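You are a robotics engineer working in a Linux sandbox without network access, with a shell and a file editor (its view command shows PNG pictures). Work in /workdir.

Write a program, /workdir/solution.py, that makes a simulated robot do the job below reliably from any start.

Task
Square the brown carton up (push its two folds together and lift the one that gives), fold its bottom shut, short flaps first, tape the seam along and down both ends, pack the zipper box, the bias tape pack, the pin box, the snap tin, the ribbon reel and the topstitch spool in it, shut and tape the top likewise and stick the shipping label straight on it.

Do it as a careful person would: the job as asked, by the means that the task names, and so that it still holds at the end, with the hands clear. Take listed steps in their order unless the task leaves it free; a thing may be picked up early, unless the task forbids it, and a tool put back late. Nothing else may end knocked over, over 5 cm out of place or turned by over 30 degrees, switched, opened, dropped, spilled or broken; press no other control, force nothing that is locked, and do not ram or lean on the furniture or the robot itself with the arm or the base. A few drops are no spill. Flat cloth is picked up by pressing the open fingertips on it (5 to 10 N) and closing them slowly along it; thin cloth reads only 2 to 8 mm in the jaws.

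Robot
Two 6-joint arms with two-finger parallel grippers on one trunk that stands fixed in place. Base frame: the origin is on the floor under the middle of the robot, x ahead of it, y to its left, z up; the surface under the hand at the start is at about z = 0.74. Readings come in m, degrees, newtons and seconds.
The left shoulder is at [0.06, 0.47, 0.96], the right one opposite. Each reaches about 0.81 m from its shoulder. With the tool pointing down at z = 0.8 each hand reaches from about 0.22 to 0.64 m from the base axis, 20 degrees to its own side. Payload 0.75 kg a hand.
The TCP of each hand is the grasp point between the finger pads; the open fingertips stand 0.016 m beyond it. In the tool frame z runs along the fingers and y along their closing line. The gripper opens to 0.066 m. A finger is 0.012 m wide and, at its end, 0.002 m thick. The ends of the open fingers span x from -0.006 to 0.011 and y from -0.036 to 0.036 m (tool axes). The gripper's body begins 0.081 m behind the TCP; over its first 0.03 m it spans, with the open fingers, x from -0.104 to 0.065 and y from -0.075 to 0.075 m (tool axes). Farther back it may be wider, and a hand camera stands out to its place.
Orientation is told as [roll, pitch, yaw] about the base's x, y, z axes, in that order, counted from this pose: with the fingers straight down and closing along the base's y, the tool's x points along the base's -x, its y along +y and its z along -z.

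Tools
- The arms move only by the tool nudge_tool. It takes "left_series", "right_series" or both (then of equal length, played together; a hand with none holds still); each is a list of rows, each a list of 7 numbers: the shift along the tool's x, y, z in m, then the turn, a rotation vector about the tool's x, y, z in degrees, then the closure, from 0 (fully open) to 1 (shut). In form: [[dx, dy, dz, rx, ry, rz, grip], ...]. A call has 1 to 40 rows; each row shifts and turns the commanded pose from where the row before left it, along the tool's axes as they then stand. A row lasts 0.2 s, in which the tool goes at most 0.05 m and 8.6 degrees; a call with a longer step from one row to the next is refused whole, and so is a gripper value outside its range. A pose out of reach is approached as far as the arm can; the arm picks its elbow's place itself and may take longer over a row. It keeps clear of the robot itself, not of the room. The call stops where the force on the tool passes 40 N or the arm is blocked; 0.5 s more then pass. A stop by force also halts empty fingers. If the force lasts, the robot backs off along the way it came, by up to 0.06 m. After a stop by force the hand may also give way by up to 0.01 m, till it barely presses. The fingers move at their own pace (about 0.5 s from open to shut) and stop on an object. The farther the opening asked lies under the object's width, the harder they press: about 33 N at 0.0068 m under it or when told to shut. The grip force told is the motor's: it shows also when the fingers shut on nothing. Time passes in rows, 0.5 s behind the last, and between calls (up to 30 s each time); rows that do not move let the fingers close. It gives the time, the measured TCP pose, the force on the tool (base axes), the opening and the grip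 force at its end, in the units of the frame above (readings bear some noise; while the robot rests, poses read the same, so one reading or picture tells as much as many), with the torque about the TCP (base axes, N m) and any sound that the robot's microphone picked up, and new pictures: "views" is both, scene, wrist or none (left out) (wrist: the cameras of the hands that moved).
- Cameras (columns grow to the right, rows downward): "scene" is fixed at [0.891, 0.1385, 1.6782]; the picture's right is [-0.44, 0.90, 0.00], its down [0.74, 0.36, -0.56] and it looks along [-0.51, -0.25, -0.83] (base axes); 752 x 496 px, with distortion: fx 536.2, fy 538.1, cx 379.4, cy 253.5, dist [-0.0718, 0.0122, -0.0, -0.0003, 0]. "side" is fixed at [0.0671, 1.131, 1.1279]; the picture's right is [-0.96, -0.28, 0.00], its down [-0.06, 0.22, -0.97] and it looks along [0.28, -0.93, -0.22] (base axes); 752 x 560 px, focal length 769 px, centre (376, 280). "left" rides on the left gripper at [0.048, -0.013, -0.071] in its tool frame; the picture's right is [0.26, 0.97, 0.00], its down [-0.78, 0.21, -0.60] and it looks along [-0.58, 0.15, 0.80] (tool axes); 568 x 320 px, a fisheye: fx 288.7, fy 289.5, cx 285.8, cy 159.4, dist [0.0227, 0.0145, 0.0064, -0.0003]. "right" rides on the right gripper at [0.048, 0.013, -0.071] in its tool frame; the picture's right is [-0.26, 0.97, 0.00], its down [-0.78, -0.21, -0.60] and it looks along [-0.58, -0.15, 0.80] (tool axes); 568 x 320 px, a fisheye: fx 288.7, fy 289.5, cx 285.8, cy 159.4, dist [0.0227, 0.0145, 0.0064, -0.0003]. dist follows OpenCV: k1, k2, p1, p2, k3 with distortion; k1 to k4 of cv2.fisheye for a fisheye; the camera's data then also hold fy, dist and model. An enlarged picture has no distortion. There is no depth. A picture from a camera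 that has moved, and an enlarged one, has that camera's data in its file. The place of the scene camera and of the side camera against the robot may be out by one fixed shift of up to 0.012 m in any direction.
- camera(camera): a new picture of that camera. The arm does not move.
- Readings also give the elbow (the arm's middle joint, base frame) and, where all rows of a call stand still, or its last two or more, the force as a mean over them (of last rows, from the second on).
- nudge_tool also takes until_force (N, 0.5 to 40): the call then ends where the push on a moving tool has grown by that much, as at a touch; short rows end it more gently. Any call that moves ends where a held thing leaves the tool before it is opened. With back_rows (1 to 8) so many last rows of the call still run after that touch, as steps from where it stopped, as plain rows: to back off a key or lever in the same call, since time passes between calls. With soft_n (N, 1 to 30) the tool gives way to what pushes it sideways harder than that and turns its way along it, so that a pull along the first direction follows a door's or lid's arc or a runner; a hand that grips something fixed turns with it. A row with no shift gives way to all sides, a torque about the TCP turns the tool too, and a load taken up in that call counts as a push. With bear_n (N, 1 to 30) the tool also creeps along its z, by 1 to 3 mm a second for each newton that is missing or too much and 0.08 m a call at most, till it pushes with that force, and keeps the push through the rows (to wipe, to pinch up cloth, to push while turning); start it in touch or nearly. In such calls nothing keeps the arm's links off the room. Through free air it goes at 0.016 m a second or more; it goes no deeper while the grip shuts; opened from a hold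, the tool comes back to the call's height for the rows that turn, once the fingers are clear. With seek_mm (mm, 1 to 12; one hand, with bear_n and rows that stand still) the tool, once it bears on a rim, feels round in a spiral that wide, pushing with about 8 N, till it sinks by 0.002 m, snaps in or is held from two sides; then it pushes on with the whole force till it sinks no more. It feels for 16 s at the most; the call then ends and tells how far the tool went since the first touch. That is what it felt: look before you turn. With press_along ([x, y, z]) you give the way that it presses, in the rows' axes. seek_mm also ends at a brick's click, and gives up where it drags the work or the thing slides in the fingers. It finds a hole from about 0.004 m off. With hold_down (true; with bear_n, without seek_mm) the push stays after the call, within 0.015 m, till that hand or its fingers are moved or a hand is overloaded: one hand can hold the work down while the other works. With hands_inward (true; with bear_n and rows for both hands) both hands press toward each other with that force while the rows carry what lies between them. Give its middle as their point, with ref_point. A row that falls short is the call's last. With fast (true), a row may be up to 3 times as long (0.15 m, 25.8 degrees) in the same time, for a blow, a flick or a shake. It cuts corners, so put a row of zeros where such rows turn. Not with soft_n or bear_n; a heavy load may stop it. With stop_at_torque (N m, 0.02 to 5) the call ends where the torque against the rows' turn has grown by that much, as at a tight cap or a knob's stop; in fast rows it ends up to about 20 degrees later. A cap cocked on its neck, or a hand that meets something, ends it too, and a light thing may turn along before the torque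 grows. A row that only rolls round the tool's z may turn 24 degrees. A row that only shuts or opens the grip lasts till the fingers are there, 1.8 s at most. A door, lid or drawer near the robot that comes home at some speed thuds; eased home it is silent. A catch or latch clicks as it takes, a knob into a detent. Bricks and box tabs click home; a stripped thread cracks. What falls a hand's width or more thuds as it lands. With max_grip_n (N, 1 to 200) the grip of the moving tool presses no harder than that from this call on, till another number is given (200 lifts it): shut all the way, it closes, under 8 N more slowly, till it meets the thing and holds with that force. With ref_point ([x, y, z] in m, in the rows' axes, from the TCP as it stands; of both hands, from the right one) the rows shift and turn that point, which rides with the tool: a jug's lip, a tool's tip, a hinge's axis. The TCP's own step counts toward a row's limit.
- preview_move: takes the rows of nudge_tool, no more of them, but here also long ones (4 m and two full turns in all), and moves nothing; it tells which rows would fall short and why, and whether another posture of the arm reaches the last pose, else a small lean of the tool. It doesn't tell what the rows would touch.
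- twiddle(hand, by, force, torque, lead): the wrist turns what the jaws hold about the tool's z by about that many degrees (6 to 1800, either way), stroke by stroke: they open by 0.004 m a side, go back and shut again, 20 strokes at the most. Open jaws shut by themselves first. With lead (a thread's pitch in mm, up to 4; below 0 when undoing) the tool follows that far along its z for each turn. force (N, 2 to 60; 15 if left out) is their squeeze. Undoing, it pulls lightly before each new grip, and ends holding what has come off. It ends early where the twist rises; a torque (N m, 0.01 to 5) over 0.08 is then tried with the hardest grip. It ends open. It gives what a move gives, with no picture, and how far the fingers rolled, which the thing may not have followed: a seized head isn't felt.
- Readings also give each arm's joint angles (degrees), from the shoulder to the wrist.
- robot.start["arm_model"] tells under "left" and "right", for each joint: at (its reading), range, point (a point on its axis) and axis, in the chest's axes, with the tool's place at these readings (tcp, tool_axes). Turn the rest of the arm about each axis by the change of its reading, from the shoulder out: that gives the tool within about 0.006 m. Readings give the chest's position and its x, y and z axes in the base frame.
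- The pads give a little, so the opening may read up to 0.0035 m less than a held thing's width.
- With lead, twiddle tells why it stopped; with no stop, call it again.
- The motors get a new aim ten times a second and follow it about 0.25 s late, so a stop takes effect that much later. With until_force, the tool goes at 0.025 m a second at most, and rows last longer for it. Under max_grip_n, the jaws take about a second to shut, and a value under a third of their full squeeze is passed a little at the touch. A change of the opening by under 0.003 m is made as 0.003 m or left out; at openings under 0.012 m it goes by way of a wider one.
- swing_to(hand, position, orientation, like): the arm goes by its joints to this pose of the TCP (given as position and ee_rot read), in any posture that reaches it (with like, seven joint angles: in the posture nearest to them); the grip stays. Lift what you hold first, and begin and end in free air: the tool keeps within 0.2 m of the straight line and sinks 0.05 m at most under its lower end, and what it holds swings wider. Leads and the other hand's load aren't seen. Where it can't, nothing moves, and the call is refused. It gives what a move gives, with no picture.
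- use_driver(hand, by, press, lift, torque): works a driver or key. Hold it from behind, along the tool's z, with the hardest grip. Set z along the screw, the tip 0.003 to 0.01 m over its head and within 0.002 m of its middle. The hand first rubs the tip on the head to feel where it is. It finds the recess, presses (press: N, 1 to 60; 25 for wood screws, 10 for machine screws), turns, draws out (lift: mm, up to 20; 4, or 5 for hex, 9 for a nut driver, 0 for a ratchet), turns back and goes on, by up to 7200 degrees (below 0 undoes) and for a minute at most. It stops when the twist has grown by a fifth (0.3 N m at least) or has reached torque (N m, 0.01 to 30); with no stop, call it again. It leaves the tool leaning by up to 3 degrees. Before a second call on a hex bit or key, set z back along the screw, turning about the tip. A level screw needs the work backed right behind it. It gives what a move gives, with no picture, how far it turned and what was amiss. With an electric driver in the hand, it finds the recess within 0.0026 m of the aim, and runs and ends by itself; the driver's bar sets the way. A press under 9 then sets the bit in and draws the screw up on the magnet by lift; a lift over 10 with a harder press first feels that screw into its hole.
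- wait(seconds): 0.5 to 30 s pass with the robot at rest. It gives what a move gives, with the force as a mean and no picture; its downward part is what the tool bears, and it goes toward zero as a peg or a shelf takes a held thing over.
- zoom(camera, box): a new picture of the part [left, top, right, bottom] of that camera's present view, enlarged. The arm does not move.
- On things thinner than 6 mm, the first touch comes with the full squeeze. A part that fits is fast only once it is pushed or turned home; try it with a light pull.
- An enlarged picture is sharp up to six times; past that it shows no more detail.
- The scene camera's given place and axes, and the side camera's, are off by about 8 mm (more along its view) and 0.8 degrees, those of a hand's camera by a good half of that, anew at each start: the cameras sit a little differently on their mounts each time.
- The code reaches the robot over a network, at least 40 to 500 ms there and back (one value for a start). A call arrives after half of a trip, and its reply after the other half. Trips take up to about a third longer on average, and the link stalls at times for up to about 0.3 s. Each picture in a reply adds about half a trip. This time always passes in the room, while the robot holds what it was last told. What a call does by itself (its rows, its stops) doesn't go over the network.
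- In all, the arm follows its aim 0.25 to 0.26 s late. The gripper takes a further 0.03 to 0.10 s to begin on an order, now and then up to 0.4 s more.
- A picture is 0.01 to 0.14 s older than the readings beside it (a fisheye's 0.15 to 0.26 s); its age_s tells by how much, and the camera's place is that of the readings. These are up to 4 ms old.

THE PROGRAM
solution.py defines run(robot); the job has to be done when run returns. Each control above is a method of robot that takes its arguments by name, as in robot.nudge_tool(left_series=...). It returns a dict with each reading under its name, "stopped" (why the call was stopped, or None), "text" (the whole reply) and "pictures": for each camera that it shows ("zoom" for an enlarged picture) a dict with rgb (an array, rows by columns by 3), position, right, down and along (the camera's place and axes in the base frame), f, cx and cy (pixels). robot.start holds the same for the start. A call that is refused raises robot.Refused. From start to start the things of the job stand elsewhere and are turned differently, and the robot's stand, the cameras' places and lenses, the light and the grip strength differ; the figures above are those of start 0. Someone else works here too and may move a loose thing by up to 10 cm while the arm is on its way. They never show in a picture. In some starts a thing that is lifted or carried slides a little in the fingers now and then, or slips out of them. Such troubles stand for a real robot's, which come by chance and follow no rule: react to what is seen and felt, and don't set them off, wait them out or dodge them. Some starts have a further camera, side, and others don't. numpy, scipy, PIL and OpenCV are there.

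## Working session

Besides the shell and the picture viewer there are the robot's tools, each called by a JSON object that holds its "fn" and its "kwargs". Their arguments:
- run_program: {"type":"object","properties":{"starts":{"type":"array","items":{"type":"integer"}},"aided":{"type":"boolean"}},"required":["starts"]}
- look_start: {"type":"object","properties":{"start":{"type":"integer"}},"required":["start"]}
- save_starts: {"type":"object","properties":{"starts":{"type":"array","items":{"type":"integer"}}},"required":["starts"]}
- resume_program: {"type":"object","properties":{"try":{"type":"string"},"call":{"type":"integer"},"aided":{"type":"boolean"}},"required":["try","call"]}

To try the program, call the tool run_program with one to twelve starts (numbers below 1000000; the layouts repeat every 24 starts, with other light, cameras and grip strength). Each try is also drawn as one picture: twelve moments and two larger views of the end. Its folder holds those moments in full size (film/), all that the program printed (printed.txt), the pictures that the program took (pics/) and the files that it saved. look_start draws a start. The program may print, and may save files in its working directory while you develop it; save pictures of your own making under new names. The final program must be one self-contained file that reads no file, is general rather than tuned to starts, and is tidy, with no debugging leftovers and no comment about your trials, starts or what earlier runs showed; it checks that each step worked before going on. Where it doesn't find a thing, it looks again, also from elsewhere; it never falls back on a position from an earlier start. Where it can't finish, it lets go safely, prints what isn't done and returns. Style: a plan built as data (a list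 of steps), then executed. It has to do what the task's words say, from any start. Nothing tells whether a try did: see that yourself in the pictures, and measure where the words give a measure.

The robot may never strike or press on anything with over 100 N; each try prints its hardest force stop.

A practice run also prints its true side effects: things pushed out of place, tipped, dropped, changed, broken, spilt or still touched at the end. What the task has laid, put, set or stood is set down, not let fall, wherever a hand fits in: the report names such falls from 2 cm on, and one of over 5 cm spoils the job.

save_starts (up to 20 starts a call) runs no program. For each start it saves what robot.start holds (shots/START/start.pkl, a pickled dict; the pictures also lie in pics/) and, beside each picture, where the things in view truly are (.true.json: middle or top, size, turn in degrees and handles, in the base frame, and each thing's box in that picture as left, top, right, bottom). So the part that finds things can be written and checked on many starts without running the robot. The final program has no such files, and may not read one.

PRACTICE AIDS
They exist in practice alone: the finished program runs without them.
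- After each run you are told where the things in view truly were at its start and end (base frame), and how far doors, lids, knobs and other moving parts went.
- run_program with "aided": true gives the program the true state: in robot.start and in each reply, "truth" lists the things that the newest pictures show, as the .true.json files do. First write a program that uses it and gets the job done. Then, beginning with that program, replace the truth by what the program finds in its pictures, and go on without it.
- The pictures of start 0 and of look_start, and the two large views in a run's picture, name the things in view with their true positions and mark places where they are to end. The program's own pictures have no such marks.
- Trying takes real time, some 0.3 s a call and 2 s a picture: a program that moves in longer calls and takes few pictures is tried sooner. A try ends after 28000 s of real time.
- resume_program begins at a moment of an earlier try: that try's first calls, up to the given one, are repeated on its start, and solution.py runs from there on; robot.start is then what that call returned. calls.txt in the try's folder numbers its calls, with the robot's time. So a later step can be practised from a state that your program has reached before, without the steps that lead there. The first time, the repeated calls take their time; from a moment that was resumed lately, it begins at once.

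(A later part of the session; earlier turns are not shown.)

View /workdir/runs/074_start0/film.png

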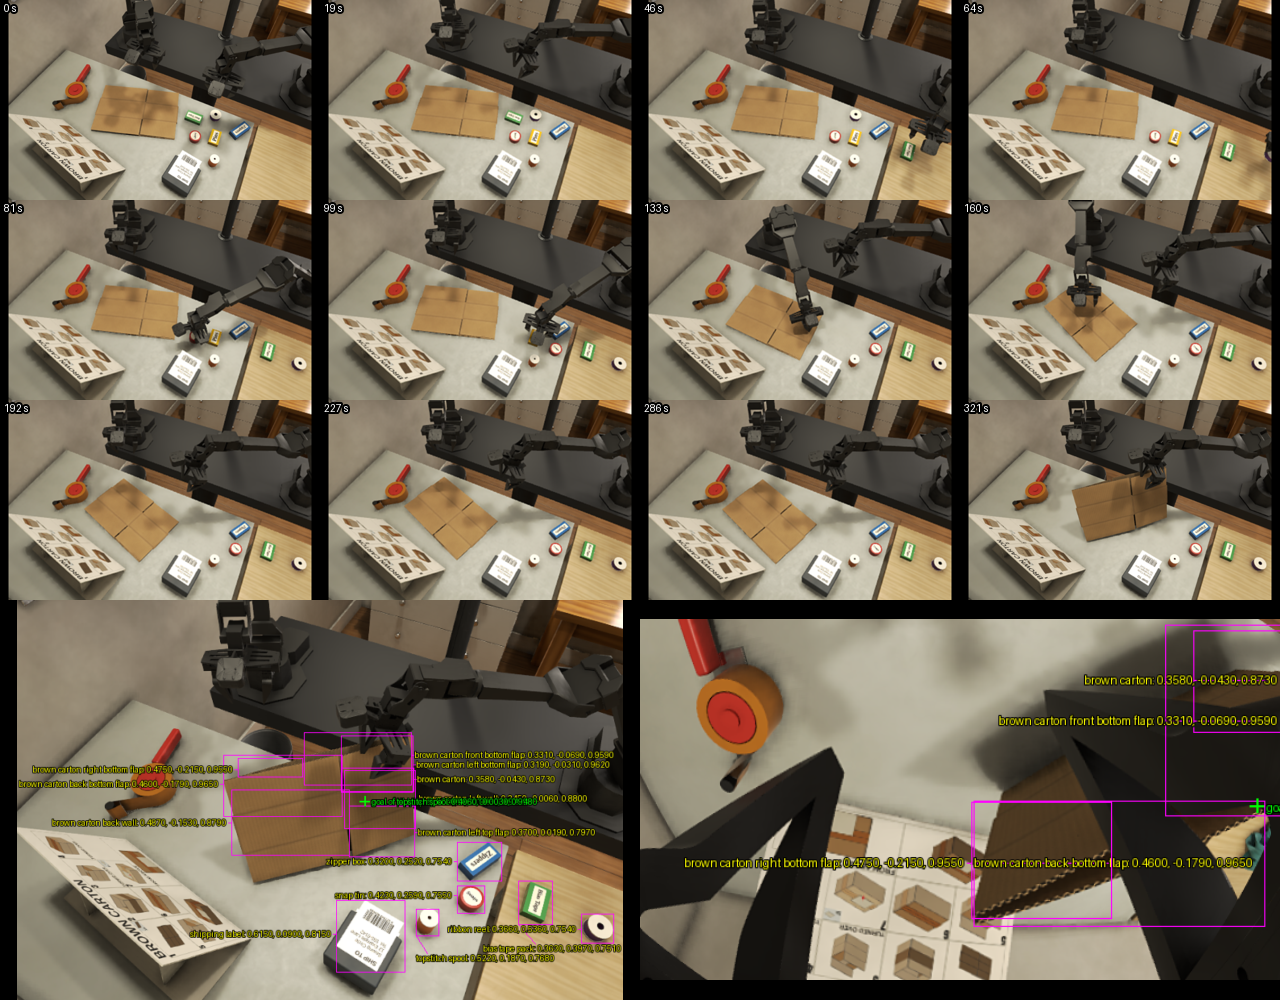

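```bash
cd /workdir; f(){ cat runs/$1/log.txt | sed -n "/== ${2:-}/,/== ${3:-zzz}/p" | sed 's/gun([^)]*)//; s/(the readings are.*//' | cut -c1-${W:-210}; }; echo "### 13"; f 074_start13 square_up | grep -v "shut 0\|put 0\|moved" | head -130
```

```text
### 13
== square_up [] call 67 t=151
   [73] flat 498,-113 -105 sh 2 q0.87/288 err 0,2,1 sh 2.0 tilt 0
   [79] flat 495,-117 -106 sh 3 q0.87/290 err 0,1,0 sh 2.0 tilt 0
   [85] flat 495,-113 -106 sh 3 q0.88/283 err 0,2,1 sh 2.0 tilt 0
   [91] flat 498,-116 -108 sh 3 q0.87/294 err 0,1,0 sh 2.0 tilt 0
   [97] flat 493,-109 -103 sh 3 q0.87/291 err -1,2,0 sh 2.0 tilt 0
   [109] floor -0.0003 height 0.007 landed 0.0026: l e=4,-8,21 F=-5,8,16 w=0.0 r e=-1,0,-2 F=-1,0,1 w=66.0   [109] T carton(511,-126,742 yaw -106.0 tilt 0)   bb=0 fb=0 lb=0 lw=2 rb=0
   [116] lifted: l e=6,-9,21 F=-5,7,15 w=0.0 r e=-1,-2,-4 F=3,-3,-4 w=66.0   [116] T carton(514,-126,742 yaw -105.0 tilt 0)  bb=0 bt=0 fb=0 lb=0 lw=17 rb=0
   [119] far: l e=15,-5,21 F=2,5,13 w=0.0 r e=12,-5,20 F=-8,-15,18 w=65.1   [119] T carton(529,-105,742 yaw -99.0 tilt 0)  bb=0 bt=0 fb=0 rb=0 rt=0 rw=135
   [126] flat 526,-103 -99 sh 80 q0.86/421 err 0,1,0 sh 79.6 tilt 0
== stand_up [] call 126 t=280
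   [131] flaps: l e=0,0,0 F=-1,4,1 w=66.0 r e=0,0,0 F=-1,0,1 w=66.0   [131] T carton(526,-104,742 yaw -99.0 tilt 0)  bb=0 fb=0 lb=0 lw=79 rb=0 rw=79
   [134] pinched: l e=0,-2,0 F=0,4,2 w=2.5 r e=-1,-1,-2 F=0,4,0 w=4.1   [134] T carton(525,-122,742 yaw -99.0 tilt 1)  bb=0 fb=0 lb=0 lw=89 rb=0 rw=89
== fold_short_flaps [] call 139 t=313
   [142] carton 427,-139,-44 sh 87 fl -1,17,-1,-3 q0.84/484 err 1,0,0 sh 87 fl 1,16,0,-3 
   [146] short 20: l e=-4,1,-1 F=-5,8,0 w=0.0 r e=3,-5,-2 F=4,-2,-2 w=0.0   [146] T carton(370,-208,876 yaw -44.0 tilt 90)  bb=0 fb=0 lb=10 lw=86 rb=28 rw=86
   [148] short 45: l e=-5,-1,2 F=-5,10,2 w=0.0 r e=6,-8,2 F=0,-6,0 w=0.0   [148] T carton(369,-209,876 yaw -44.0 tilt 90)  bb=-1 fb=0 lb=34 lw=85 rb=48 rw=85
   [153] carton 433,-144,-44 sh 88 fl -1,58,-3,57 q0.85/476 err 2,1,0 sh 88 fl -2,58,-1,60 
== crease_short_flaps [] call 153 t=355
   STOP 157 stopped in row 8 (right hand): the held thing left the tool; the commanded pose is now the measured one
   STOP 158 stopped in row 5 (right hand): the held thing left the tool; the commanded pose is now the measured one
   STOP 159 stopped in row 6 (right hand): the held thing left the tool; the commanded pose is now the measured one
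   [161] shut: l e=-1,2,-2 F=0,-1,1 w=66.0 r e=1,1,7 F=1,0,4 w=18.6   [161] T carton(373,-216,876 yaw -41.0 tilt 90)  bb=0 bt=1 fb=-1 rb=153 rt=0 rw=86
   STOP 166 stopped in row 9 (right hand): the held thing left the tool; the commanded pose is now the measured one
   STOP 167 stopped in row 4 (right hand): the held thing left the tool; the commanded pose is now the measured one
   [169] shut: l e=-1,2,-2 F=-1,0,1 w=66.0 r e=2,2,3 F=1,3,4 w=18.6   [169] T carton(364,-210,876 yaw -42.0 tilt 90)  bb=0 bt=1 fb=-1 lb=154 lt=0 lw=87
   [174] carton 422,-144,-42 sh 88 fl -1,90,-1,92 q0.85/464 err 1,1,0 sh 88 fl -1,90,0,92 
== fold_long_flaps [] call 174 t=404
   [180] pinched: l e=2,3,-2 F=-6,6,-1 w=0.0 r e=-2,4,3 F=-2,0,2 w=2.5   [180] T carton(368,-203,876 yaw -46.0 tilt 90)  bb=0 fb=0 lb=90 lw=87 rb=90 rw=87
   [189] both held: l e=14,1,31 F=5,0,16 w=0.0 r e=3,3,18 F=-6,-3,18 w=0.0   [189] T carton(372,-207,876 yaw -45.0 tilt 90)  bb=90 fb=90 ft=0 lb=90 lw=87 rb=90 rw=87
   [191] carton 435,-151,-45 sh 90 fl 89,90,90,90 q0.91/128 err -1,-3,0 sh 88 fl 90,90,90,90 
   [197] carton 432,-153,-45 sh 88 fl 90,90,89,90 q0.93/295 err 0,-1,0 sh 88 fl 90,91,90,91 
== take_gun [] call 197 t=453
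   [204] over gun: l e=6,-3,28 F=0,2,16 w=65.5 r e=0,0,0 F=1,0,2 w=66.0   [204] T carton(368,-211,876 yaw -45.0 tilt 90)   bb=90 fb=90 lb=90 lw=87 rb=90
== tape_seam [] call 209 t=492
   [212] hover: read 111,1,33 true 116,-1,31 carton 0,1,136 0
   [217] dab 0.000 -0.022 lag 0.009: read 119,-1,-33 true 137,-1,-53 carton 0,1,136 0
   [219] dab 0.004 -0.022 lag 0.009: read 115,-2,-33 true 138,2,-58 carton 0,1,136 0
   NOTE 223 heard: rip
   [224] dab 0.008 -0.007 lag 0.010: read 112,-3,-17 true 137,7,-45 carton 0,1,136 0
   [226] dab 0.011 -0.007 lag 0.010: read 109,-2,-18 true 138,5,-49 carton 0,1,136 0
   NOTE 230 heard: rip
   [231] dab 0.012 0.008 lag 0.010: read 108,-3,-3 true 137,7,-34 carton 0,1,136 0
   [233] dab 0.012 0.008 lag 0.010: read 108,-3,-2 true 138,8,-35 carton 0,1,136 0
   [238] dab 0.012 0.020 lag 0.010: read 108,-2,10 true 137,8,-23 carton 0,1,136 0
   [240] dab 0.012 0.020 lag 0.009: read 107,-2,10 true 138,5,-24 carton 0,1,136 0
   NOTE 242 heard: rip
   NOTE 243 heard: rip
   [246] half: read 22,-4,-5 true 95,5,13 carton 0,1,136 0
   NOTE 249 heard: rip, rip, rip
   [250] end: read -122,-1,6 true -105,4,11 carton -4,1,136 0
   [254] dab 0.000 0.024 lag 0.002: read -96,-1,19 true -87,8,13 carton -4,1,136 0
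   [256] dab 0.011 0.024 lag 0.002: read -86,-1,19 true -77,7,13 carton -4,1,136 0
   NOTE 258 heard: snap, rip
   [261] dab 0.012 0.012 lag 0.001: read -83,0,12 true -69,7,12 carton -4,1,136 0
   [263] dab 0.012 0.012 lag 0.000: read -82,0,12 true -68,5,13 carton -4,1,136 0
   NOTE 264 heard: rip
   NOTE 265 heard: rip
   [268] dab 0.012 0.000 lag 0.000: read -82,0,0 true -61,8,13 carton -4,1,136 0
   [270] dab 0.012 0.000 lag -0.000: read -82,0,1 true -61,6,13 carton -4,1,136 0
   NOTE 271 heard: rip
   NOTE 273 heard: rip
   [275] dab 0.012 -0.016 lag -0.001: read -81,1,-15 true -52,9,12 carton -4,1,136 0
   [277] dab 0.012 -0.016 lag -0.001: read -81,1,-15 true -52,10,12 carton -4,1,136 0
   NOTE 278 heard: rip
   NOTE 279 heard: rip
   [282] dab 0.012 -0.032 lag -0.000: read -82,0,-31 true -43,9,13 carton -4,1,136 0
   [284] dab 0.012 -0.032 lag -0.001: read -81,0,-31 true -43,9,13 carton -4,1,136 0
   NOTE 285 heard: rip
   NOTE 286 heard: rip, snap
== return_gun [] call 287 t=616
== check_tape [] call 295 t=648
   [298] carton 431,-150,-46 sh 87 fl 89,90,89,90 q0.79/360 err 1,-1,-1 sh 88 fl 90,90,90,91 
      tape [0.9 0.9 0.9 0.9 0.9 0.9 0.9 0.9 0.9 0.9 0.9 0.9] legs [ 0.2  0.2  0.2  0.2  0.2  0.1 -0. ] [ 0.2 -0.   0.  -0.   0.  -0.   0. ]
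== turn_over [] call 300 t=661
   [303] carton 431,-150,-46 sh 87 fl 88,90,89,90 q0.79/342 err 1,-1,-1 sh 88 fl 90,90,90,91 
   [308] before: l e=0,0,0 F=-3,3,1 w=49.9 r e=0,-2,-2 F=7,2,-2 w=0.0   [308] T carton(363,-205,876 yaw -45.0 tilt 90)  bt=0 lt=0 lw=87 rb=90 rt=0 rw=87
   [311] in: l e=-2,3,-6 F=-5,6,1 w=49.9 r e=4,-6,-2 F=9,-1,0 w=0.0   [311] T carton(352,-213,875 yaw -45.0 tilt 81)  bt=0 lt=28 lw=87 rb=90 rt=3 rw=87
   [313] pinch: l e=-1,3,-7 F=-4,5,0 w=3.5 r e=3,-6,-2 F=7,-2,0 w=0.0   [313] T carton(352,-205,878 yaw -47.0 tilt 82)  bt=2 lt=26 lw=87 rb=90 rt=4 rw=87
   [321] carton 408,-196,-50 sh 88 fl 88,90,89,90 q0.91/230 err 0,1,-1 sh 88 fl 90,90,90,90 
   [326] pinch: l e=1,-1,-1 F=-4,4,1 w=2.8 r e=1,0,3 F=1,0,-1 w=66.0   [326] T carton(374,-221,742 yaw -50.0 tilt 1)  bb=90 bt=0 ft=0 lb=90 lt=11 lw=87
   [328] down: l e=1,-1,6 F=-3,8,3 w=2.8 r e=0,0,4 F=1,0,0 w=66.0   [328] T carton(497,-88,793 yaw -48.0 tilt 90)  bb=90 bt=0 ft=0 lb=90 lt=11 lw=87
== centre_carton [] call 330 t=735
   [333] carton 435,-148,-49 sh 92 fl 0,1,0,9 q0.86/393 err 3,-1,0 sh 92 fl 0,1,1,9 
== spread_flaps [(0, 2), -90] call 333 t=740
   [340] carton 435,-147,-49 sh 92 fl -48,1,-46,9 q0.91/398 err 1,-1,0 sh 92 fl -47,1,-46,9 
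== spread_flaps [(1, 3), -30] call 341 t=772
   [348] carton 442,-150,-48 sh 92 fl -47,-9,-46,-26 q0.93/433 err 1,0,0 sh 92 fl -47,-9,-46,-25 
== pack ['ribbon reel'] call 349 t=794
   [380] carton 466,-186,-55 sh 92 fl -48,-10,-45,-27 q0.84/259 err 0,-1,0 sh 92 fl -47,-9,-46,-49 rib(-49,54,21 t0)
      inside None
== pack ['bias tape pack'] call 380 t=860
   [411] carton 469,-184,-55 sh 92 fl -48,-10,-44,-28 q0.84/238 err 1,1,0 sh 92 fl -47,-9,-46,-49 bia(-28,-34,18 t7) rib(-49,52,21 t0)
      inside [ 0.003 -0.006  0.   ]
== pack ['pin box'] call 411 t=927
   [442] carton 470,-183,-54 sh 92 fl -48,-10,-44,-29 q0.82/242 err 1,1,1 sh 92 fl -47,-9,-46,-49 bia(-30,-34,18 t7) pin(28,-31,18 t6) rib(-49,52,21 t0)
      inside [-0.003 -0.004  0.   ]
== pack ['zipper box'] call 442 t=991
   [473] carton 472,-184,-54 sh 92 fl -48,-10,-44,-31 q0.81/240 err 1,0,1 sh 92 fl -47,-9,-46,-49 zip(-7,-35,43 t0) bia(-30,-35,18 t7) pin(24,-28,18 t6) rib(-48,52,21 t0)
      inside [-0.006 -0.003  0.   ]
== pack ['topstitch spool'] call 473 t=1053
   SETBACK the topstitch spool could not be picked up
   [550] carton 471,-185,-54 sh 92 fl -49,-10,-44,-32 q0.77/232 err 1,0,1 sh 92 fl -47,-9,-46,-49 zip(-7,-35,43 t0) bia(-30,-34,18 t7) pin(24,-27,18 t6) rib(-49,52,21 t0) top(-3,54,32 t0)
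      inside [-0.001 -0.016  0.   ]
== pack ['snap tin'] call 550 t=1177
   [581] carton 472,-184,-55 sh 92 fl -49,-10,-44,-33 q0.81/238 err 1,1,0 sh 92 fl -47,-9,-46,-49 zip(-15,-26,43 t0) bia(-31,-34,18 t0) pin(20,-19,18 t5) sna(76,32,22 t180) rib(-48,51,21 t0) top(-2,54,32 t0)
      inside None
== fold_short_flaps [] call 581 t=1238
   [584] carton 472,-183,-55 sh 92 fl -47,-9,-46,-49 q0.81/436 err 2,2,0 sh 92 fl -47,-9,-46,-49 zip(-14,-27,43 t0) bia(-30,-35,18 t0) pin(20,-20,18 t5) sna(76,31,22 t180) rib(-48,50,21 t0) top(-2,53,32 t0)
   [588] short 20: l e=4,3,-2 F=-5,5,-2 w=0.9 r e=-1,1,-1 F=1,0,-3 w=0.0   [588] T carton(528,-109,792 yaw -56.0 tilt 90)  bt=-47 ft=-45 lb=89 lt=-49 lw=87 rt=-1 rw=87
   [590] short 45: l e=4,3,-3 F=-5,8,-1 w=0.9 r e=-1,0,0 F=-4,-3,1 w=0.0   [590] T carton(520,-93,792 yaw -57.0 tilt 90)  bt=-47 ft=-45 lt=-49 lw=87 rt=0 rw=87
   [595] carton 440,-121,-58 sh 92 fl -47,-5,-47,-49 q0.85/344 err 2,2,0 sh 92 fl -47,-5,-46,-49 zip(-15,-27,43 t0) bia(-30,-36,18 t0) pin(20,-20,18 t5) sna(75,31,22 t180) rib(-48,50,21 t0) top(-2,52,32 t0)
Traceback (most recent call last):
  File "/workdir/dev/harness.py", line 93, in drive_
    try: getattr(j,name)(*args); break
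         ~~~~~~~~~~~~~~~^^^^^^^
  File "/workdir/dev/job.py", line 502, in fold_short_flaps
    raise Setback('a short flap did not fold')
core.Setback: a short flap did not fold
```

```bash
cd /workdir; f(){ cat runs/$1/log.txt | sed -n "/== ${2:-}/,/== ${3:-zzz}/p" | sed 's/gun([^)]*)//; s/(the readings are.*//' | cut -c1-${W:-230}; }; echo "### 20"; f 074_start20 spread_flaps | grep -v "shut 0\|put 0\|moved" | tail -42
```

```text
### 20
== spread_flaps [(0, 2), -90] call 304 t=556
   [311] carton 434,-150,-48 sh 92 fl -47,1,-46,9 q0.92/405 err 0,-1,-1 sh 92 fl -48,1,-47,9 
== spread_flaps [(1, 3), -30] call 312 t=584
   [319] carton 438,-151,-47 sh 92 fl -47,-9,-46,-24 q0.92/432 err 2,-2,0 sh 92 fl -48,-8,-47,-23 
== pack ['ribbon reel'] call 320 t=603
   [351] carton 460,-194,-52 sh 91 fl -47,-9,-45,-24 q0.84/236 err 0,-3,0 sh 92 fl -48,-8,-47,-38 rib(-55,60,21 t0)
      inside None
== pack ['bias tape pack'] call 351 t=655
   STOP 375 stopped in row 4 (right hand): the held thing left the tool; the commanded pose is now the measured one
      missed 0.0219
   SETBACK the bias tape pack is out of reach
   [411] carton 462,-216,-42 sh 91 fl -47,-9,-45,-24 q0.81/214 err 0,-1,0 sh 92 fl -48,-8,-47,-38 bia(-59,-14,18 t0) rib(-53,58,21 t0)
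      inside [-0.028  0.013  0.   ]
== pack ['pin box'] call 411 t=763
   [442] carton 464,-216,-42 sh 91 fl -47,-9,-45,-24 q0.81/216 err 1,-1,0 sh 92 fl -48,-8,-47,-38 bia(-60,-13,18 t0) pin(26,-32,18 t6) rib(-54,59,21 t0)
      inside [-0.004 -0.007  0.   ]
== pack ['zipper box'] call 442 t=818
   [474] carton 467,-219,-42 sh 91 fl -47,-9,-45,-24 q0.72/214 err 0,-2,0 sh 92 fl -47,-8,-47,-37 zip(-18,-34,32 t35) bia(-65,-11,18 t0) pin(24,-27,18 t6) rib(-54,59,21 t0)
      inside [-0.016  0.002  0.   ]
== pack ['topstitch spool'] call 474 t=877
   [505] carton 467,-219,-42 sh 91 fl -47,-9,-45,-24 q0.74/213 err 0,-2,0 sh 92 fl -47,-8,-47,-37 zip(-18,-33,32 t35) bia(-65,-11,18 t0) pin(23,-27,18 t6) rib(-54,59,21 t0) top(-3,54,32 t0)
      inside [-0.004 -0.018  0.   ]
== pack ['snap tin'] call 505 t=934
   [536] carton 467,-219,-42 sh 91 fl -47,-9,-45,-24 q0.70/218 err 1,-2,0 sh 92 fl -47,-8,-47,-37 zip(-21,-34,31 t34) bia(-71,-13,18 t0) pin(23,-27,18 t6) sna(16,-28,56 t81) rib(-55,59,21 t0) top(-3,54,32 t0)
      inside None
== fold_short_flaps [] call 536 t=986
   [539] carton 467,-219,-42 sh 91 fl -46,-9,-45,-37 q0.79/440 err 1,-1,0 sh 92 fl -47,-8,-47,-37 zip(-21,-34,31 t34) bia(-70,-14,18 t0) pin(23,-28,18 t6) sna(17,-28,56 t81) rib(-55,58,21 t0) top(-3,53,32 t0)
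   [544] short 20: l e=3,3,-4 F=-3,8,-1 w=0.0 r e=1,0,-2 F=7,0,0 w=0.0   [544] T carton(507,-133,792 yaw -42.0 tilt 90)  bt=-47 ft=-46 lb=89 lt=-37 lw=88 rt=0 rw=88
   [546] short 45: l e=-2,14,8 F=2,-3,-1 w=0.0 r e=0,0,0 F=-4,-2,0 w=0.0   [546] T carton(496,-120,792 yaw -43.0 tilt 90)  bt=-47 ft=-46 lt=-37 lw=88 rt=1 rw=88
Traceback (most recent call last):
  File "/workdir/dev/core.py", line 233, in move
    self.add_rows(rows, {side: self.arms[side].command(*between(starts[side], ends[side], step / count))
                               ~~~~~~~~~~~~~~~~~~~~~~~^^^^^^^^^^^^^^^^^^^^^^^^^^^^^^^^^^^^^^^^^^^^^^^^^^
  File "/workdir/dev/core.py", line 182, in command
    q = self.solve(p, R, self.goal_q)
  File "/workdir/dev/core.py", line 178, in solve
    raise Setback(f'the {self.side} arm does not reach {np.round(p, 3)}')
core.Setback: the left arm does not reach [ 0.409 -0.166  0.872]
```

```bash
cd /workdir; cat dev/pk.py; ls runs/074_start20/ | tr '\n' ' ' | cut -c1-1500; sed -n '/topstitch spool.\] call/,/fold_short/p' runs/074_start13/log.txt | cut -c1-120 | head -60; python3 dev/pk.py 3 560 074_start20/look0191 074_start20/look0217 074_start13/look0246 074_start20/look0271:right
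```

```text
"""python3 dev/pk.py COLS WIDTH run/lookN[:cams] ..."""
import sys,pickle,cv2,glob,numpy as np
cols,w=int(sys.argv[1]),int(sys.argv[2]); ims=[]
for a in sys.argv[3:]:
    a,_,cams=a.partition(':'); r,n=a.split('/'); d=pickle.load(open(glob.glob(f'/workdir/runs/{r}*/look{int(n):04d}.pkl')[0],'rb'))
    for c,p in d['pics'].items():
        if cams and c not in cams.split(','): continue
        im=cv2.imdecode(p['rgb'],1)[:,:,::-1]; h=int(w*.6); s=min(w/im.shape[1],h/im.shape[0]); im=cv2.resize(im,None,fx=s,fy=s,interpolation=cv2.INTER_AREA)
        t=np.zeros((h,w,3),np.uint8); t[:im.shape[0],:im.shape[1]]=im[:h,:w]; cv2.putText(t,f'{n} {c}',(4,14),0,.45,(0,255,255),1); ims.append(t)
while len(ims)%cols: ims.append(ims[0]*0)
cv2.imwrite('/tmp/m.png',np.vstack([np.hstack(ims[i:i+cols]) for i in range(0,len(ims),cols)]))
calls.txt film film.png log.txt look0003.pkl look0006.pkl look0009.pkl look0012.pkl look0015.pkl look0017.pkl look0029.pkl look0031.pkl look0043.pkl look0045.pkl look0057.pkl look0063.pkl look0069.pkl look0075.pkl look0081.pkl look0092.pkl look0099.pkl look0102.pkl look0109.pkl look0114.pkl look0117.pkl look0125.pkl look0129.pkl look0131.pkl look0136.pkl look0142.pkl look0148.pkl look0153.pkl look0159.pkl look0168.pkl look0170.pkl look0176.pkl look0178.pkl look0183.pkl look0191.pkl look0196.pkl look0201.pkl look0206.pkl look0211.pkl look0217.pkl look0221.pkl look0225.pkl look0227.pkl look0232.pkl look0234.pkl look0239.pkl look0241.pkl look0246.pkl look0248.pkl look0253.pkl look0255.pkl look0266.pkl look0269.pkl look0271.pkl look0274.pkl look0279.pkl look0282.pkl look0284.pkl look0292.pkl look0297.pkl look0299.pkl look0304.pkl look0311.pkl look0319.pkl look0323.pkl look0325.pkl look0338.pkl look0340.pkl look0351.pkl look0354.pkl look0356.pkl look0369.pkl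 look0371.pkl look0379.pkl look0382.pkl look0384.pkl look0398.pkl look0400.pkl look0411.pkl look0414.pkl look0416.pkl look0429.pkl look0431.pkl look0442.pkl look0445.pkl look0447.pkl look0461.pkl look0463.pkl look0474.pkl look0477.pkl look0479.pkl look0492.pkl look0494.pkl look0505.pkl look0508.pkl look0510.pkl look0523.pkl look0525.pkl look0536.pkl look0539.pkl look0544.pkl look0546.pkl pics printed.txt s109.pkl s12.pkl s122.pkl s136.pkl s153.pkl s176.pkl s188.pkl s258.pkl s266.pkl s271.pkl s301.pkl s304.pkl s312.pkl s320.pkl 
== pack ['topstitch spool'] call 473 t=1053
   [476] topstitch spool 497,285,78 moved 3,1,0 s0.55 err -1,4,0 z 740 tilt 0
   [478] topstitch spool None moved none s0.40 err none z 740 tilt 0
   [481] topstitch spool 498,285,78 moved 0,0,0 s0.52 err 0,4,0 z 740 tilt 0
   [483] topstitch spool None moved none s0.41 err none z 740 tilt 0
   [486] topstitch spool 498,285,78 moved 0,0,0 s0.53 err 0,4,0 z 740 tilt 0
   [488] topstitch spool None moved none s0.40 err none z 740 tilt 0
   [491] topstitch spool 498,285,77 moved 0,0,0 s0.53 err 0,4,0 z 740 tilt 0
   [493] topstitch spool None moved none s0.42 err none z 740 tilt 0
   [496] topstitch spool 498,284,77 moved 0,0,0 s0.53 err 0,3,0 z 740 tilt 0
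   [498] topstitch spool None moved none s0.41 err none z 740 tilt 0
   [501] topstitch spool 498,285,77 moved 0,0,0 s0.53 err 0,4,0 z 740 tilt 0
   [503] topstitch spool None moved none s0.41 err none z 740 tilt 0
   SETBACK the topstitch spool could not be picked up
   [507] topstitch spool 498,284,77 moved 0,0,0 s0.55 err 0,3,0 z 740 tilt 0
   [509] topstitch spool None moved none s0.41 err none z 740 tilt 0
   [512] topstitch spool 498,285,77 moved 0,0,0 s0.53 err 0,4,0 z 740 tilt 0
   [514] topstitch spool None moved none s0.41 err none z 740 tilt 0
   [517] topstitch spool 498,284,76 moved 0,-1,0 s0.54 err 0,3,0 z 740 tilt 0
   [519] topstitch spool None moved none s0.41 err none z 740 tilt 0
   [522] topstitch spool 498,285,76 moved 0,0,0 s0.52 err 0,4,0 z 740 tilt 0
   [524] topstitch spool 497,284,71 moved -1,0,0 s0.44 err -1,3,0 z 740 tilt 0
      shut 0.0391
      put 0.0391
   [537] topstitch spool 336,68,43 moved 1,-1,0 s0.68 err 0,-1,0 z 740 tilt 0
   [539] topstitch spool 336,68,36 moved 0,-1,0 s0.54 err 0,-1,0 z 740 tilt 0
      shut 0.0391
      put 0.0391
   [550] carton 471,-185,-54 sh 92 fl -49,-10,-44,-32 q0.77/232 err 1,0,1 sh 92 fl -47,-9,-46,-49 zip(-7,-35,43 t0) bia(
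   [550] topstitch spool 500,-163,30 moved -14,-8,0 s0.51 err -14,-12,0 z 744 tilt 0
      inside [-0.001 -0.016  0.   ]
== pack ['snap tin'] call 550 t=1177
   [553] snap tin 419,178,-27 moved 3,-1,0 s0.81 err 1,1,0 z 740 tilt 0
   [555] snap tin 418,179,-24 moved -1,0,0 s0.84 err 0,2,0 z 740 tilt 0
      shut 0.0527
      put 0.0527
   [568] snap tin 336,68,47 moved 1,-1,0 s0.80 err 1,-1,0 z 740 tilt 0
   [570] snap tin 337,69,45 moved 1,1,0 s0.89 err 2,0,0 z 740 tilt 0
      shut 0.0522
      put 0.0522
   [581] carton 472,-184,-55 sh 92 fl -49,-10,-44,-33 q0.81/238 err 1,1,0 sh 92 fl -47,-9,-46,-49 zip(-15,-26,43 t0) bia
   [581] snap tin None moved none s0.29 err none z 747 tilt 180
      inside None
== fold_short_flaps [] call 581 t=1238Traceback (most recent call last):
  File "/workdir/dev/pk.py", line 5, in <module>
    a,_,cams=a.partition(':'); r,n=a.split('/'); d=pickle.load(open(glob.glob(f'/workdir/runs/{r}*/look{int(n):04d}.pkl')[0],'rb'))
                                                                                                        ~~~^^^
ValueError: invalid literal for int() with base 10: 'look0191'
```

View /tmp/m.png

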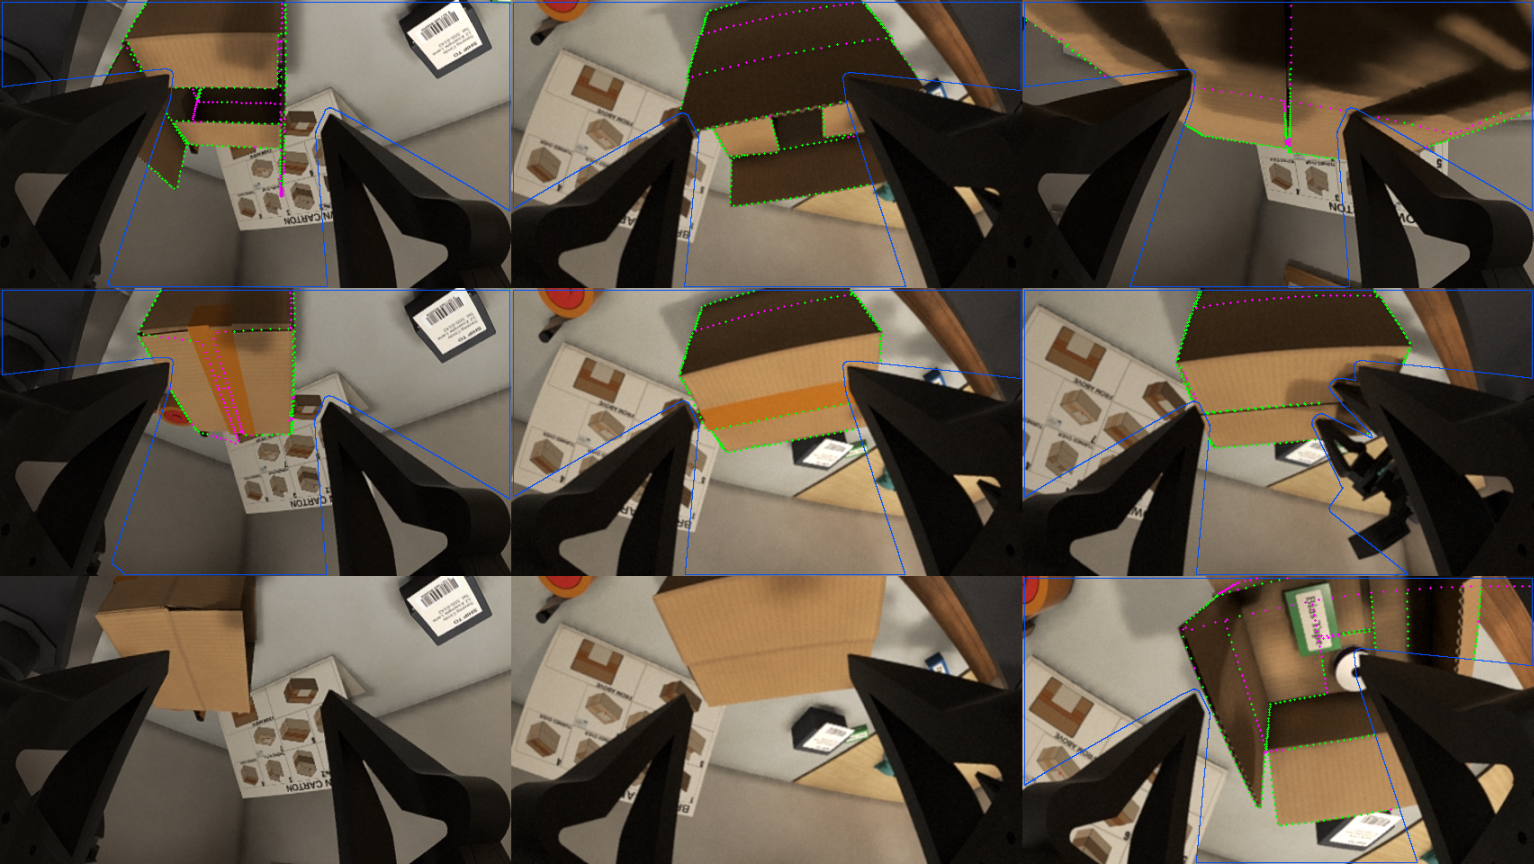

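```bash
cd /workdir; python3 dev/pk.py 3 520 074_start20/191 074_start20/217 074_start13/246 074_start20/271:right
```

```text
(no output)
```

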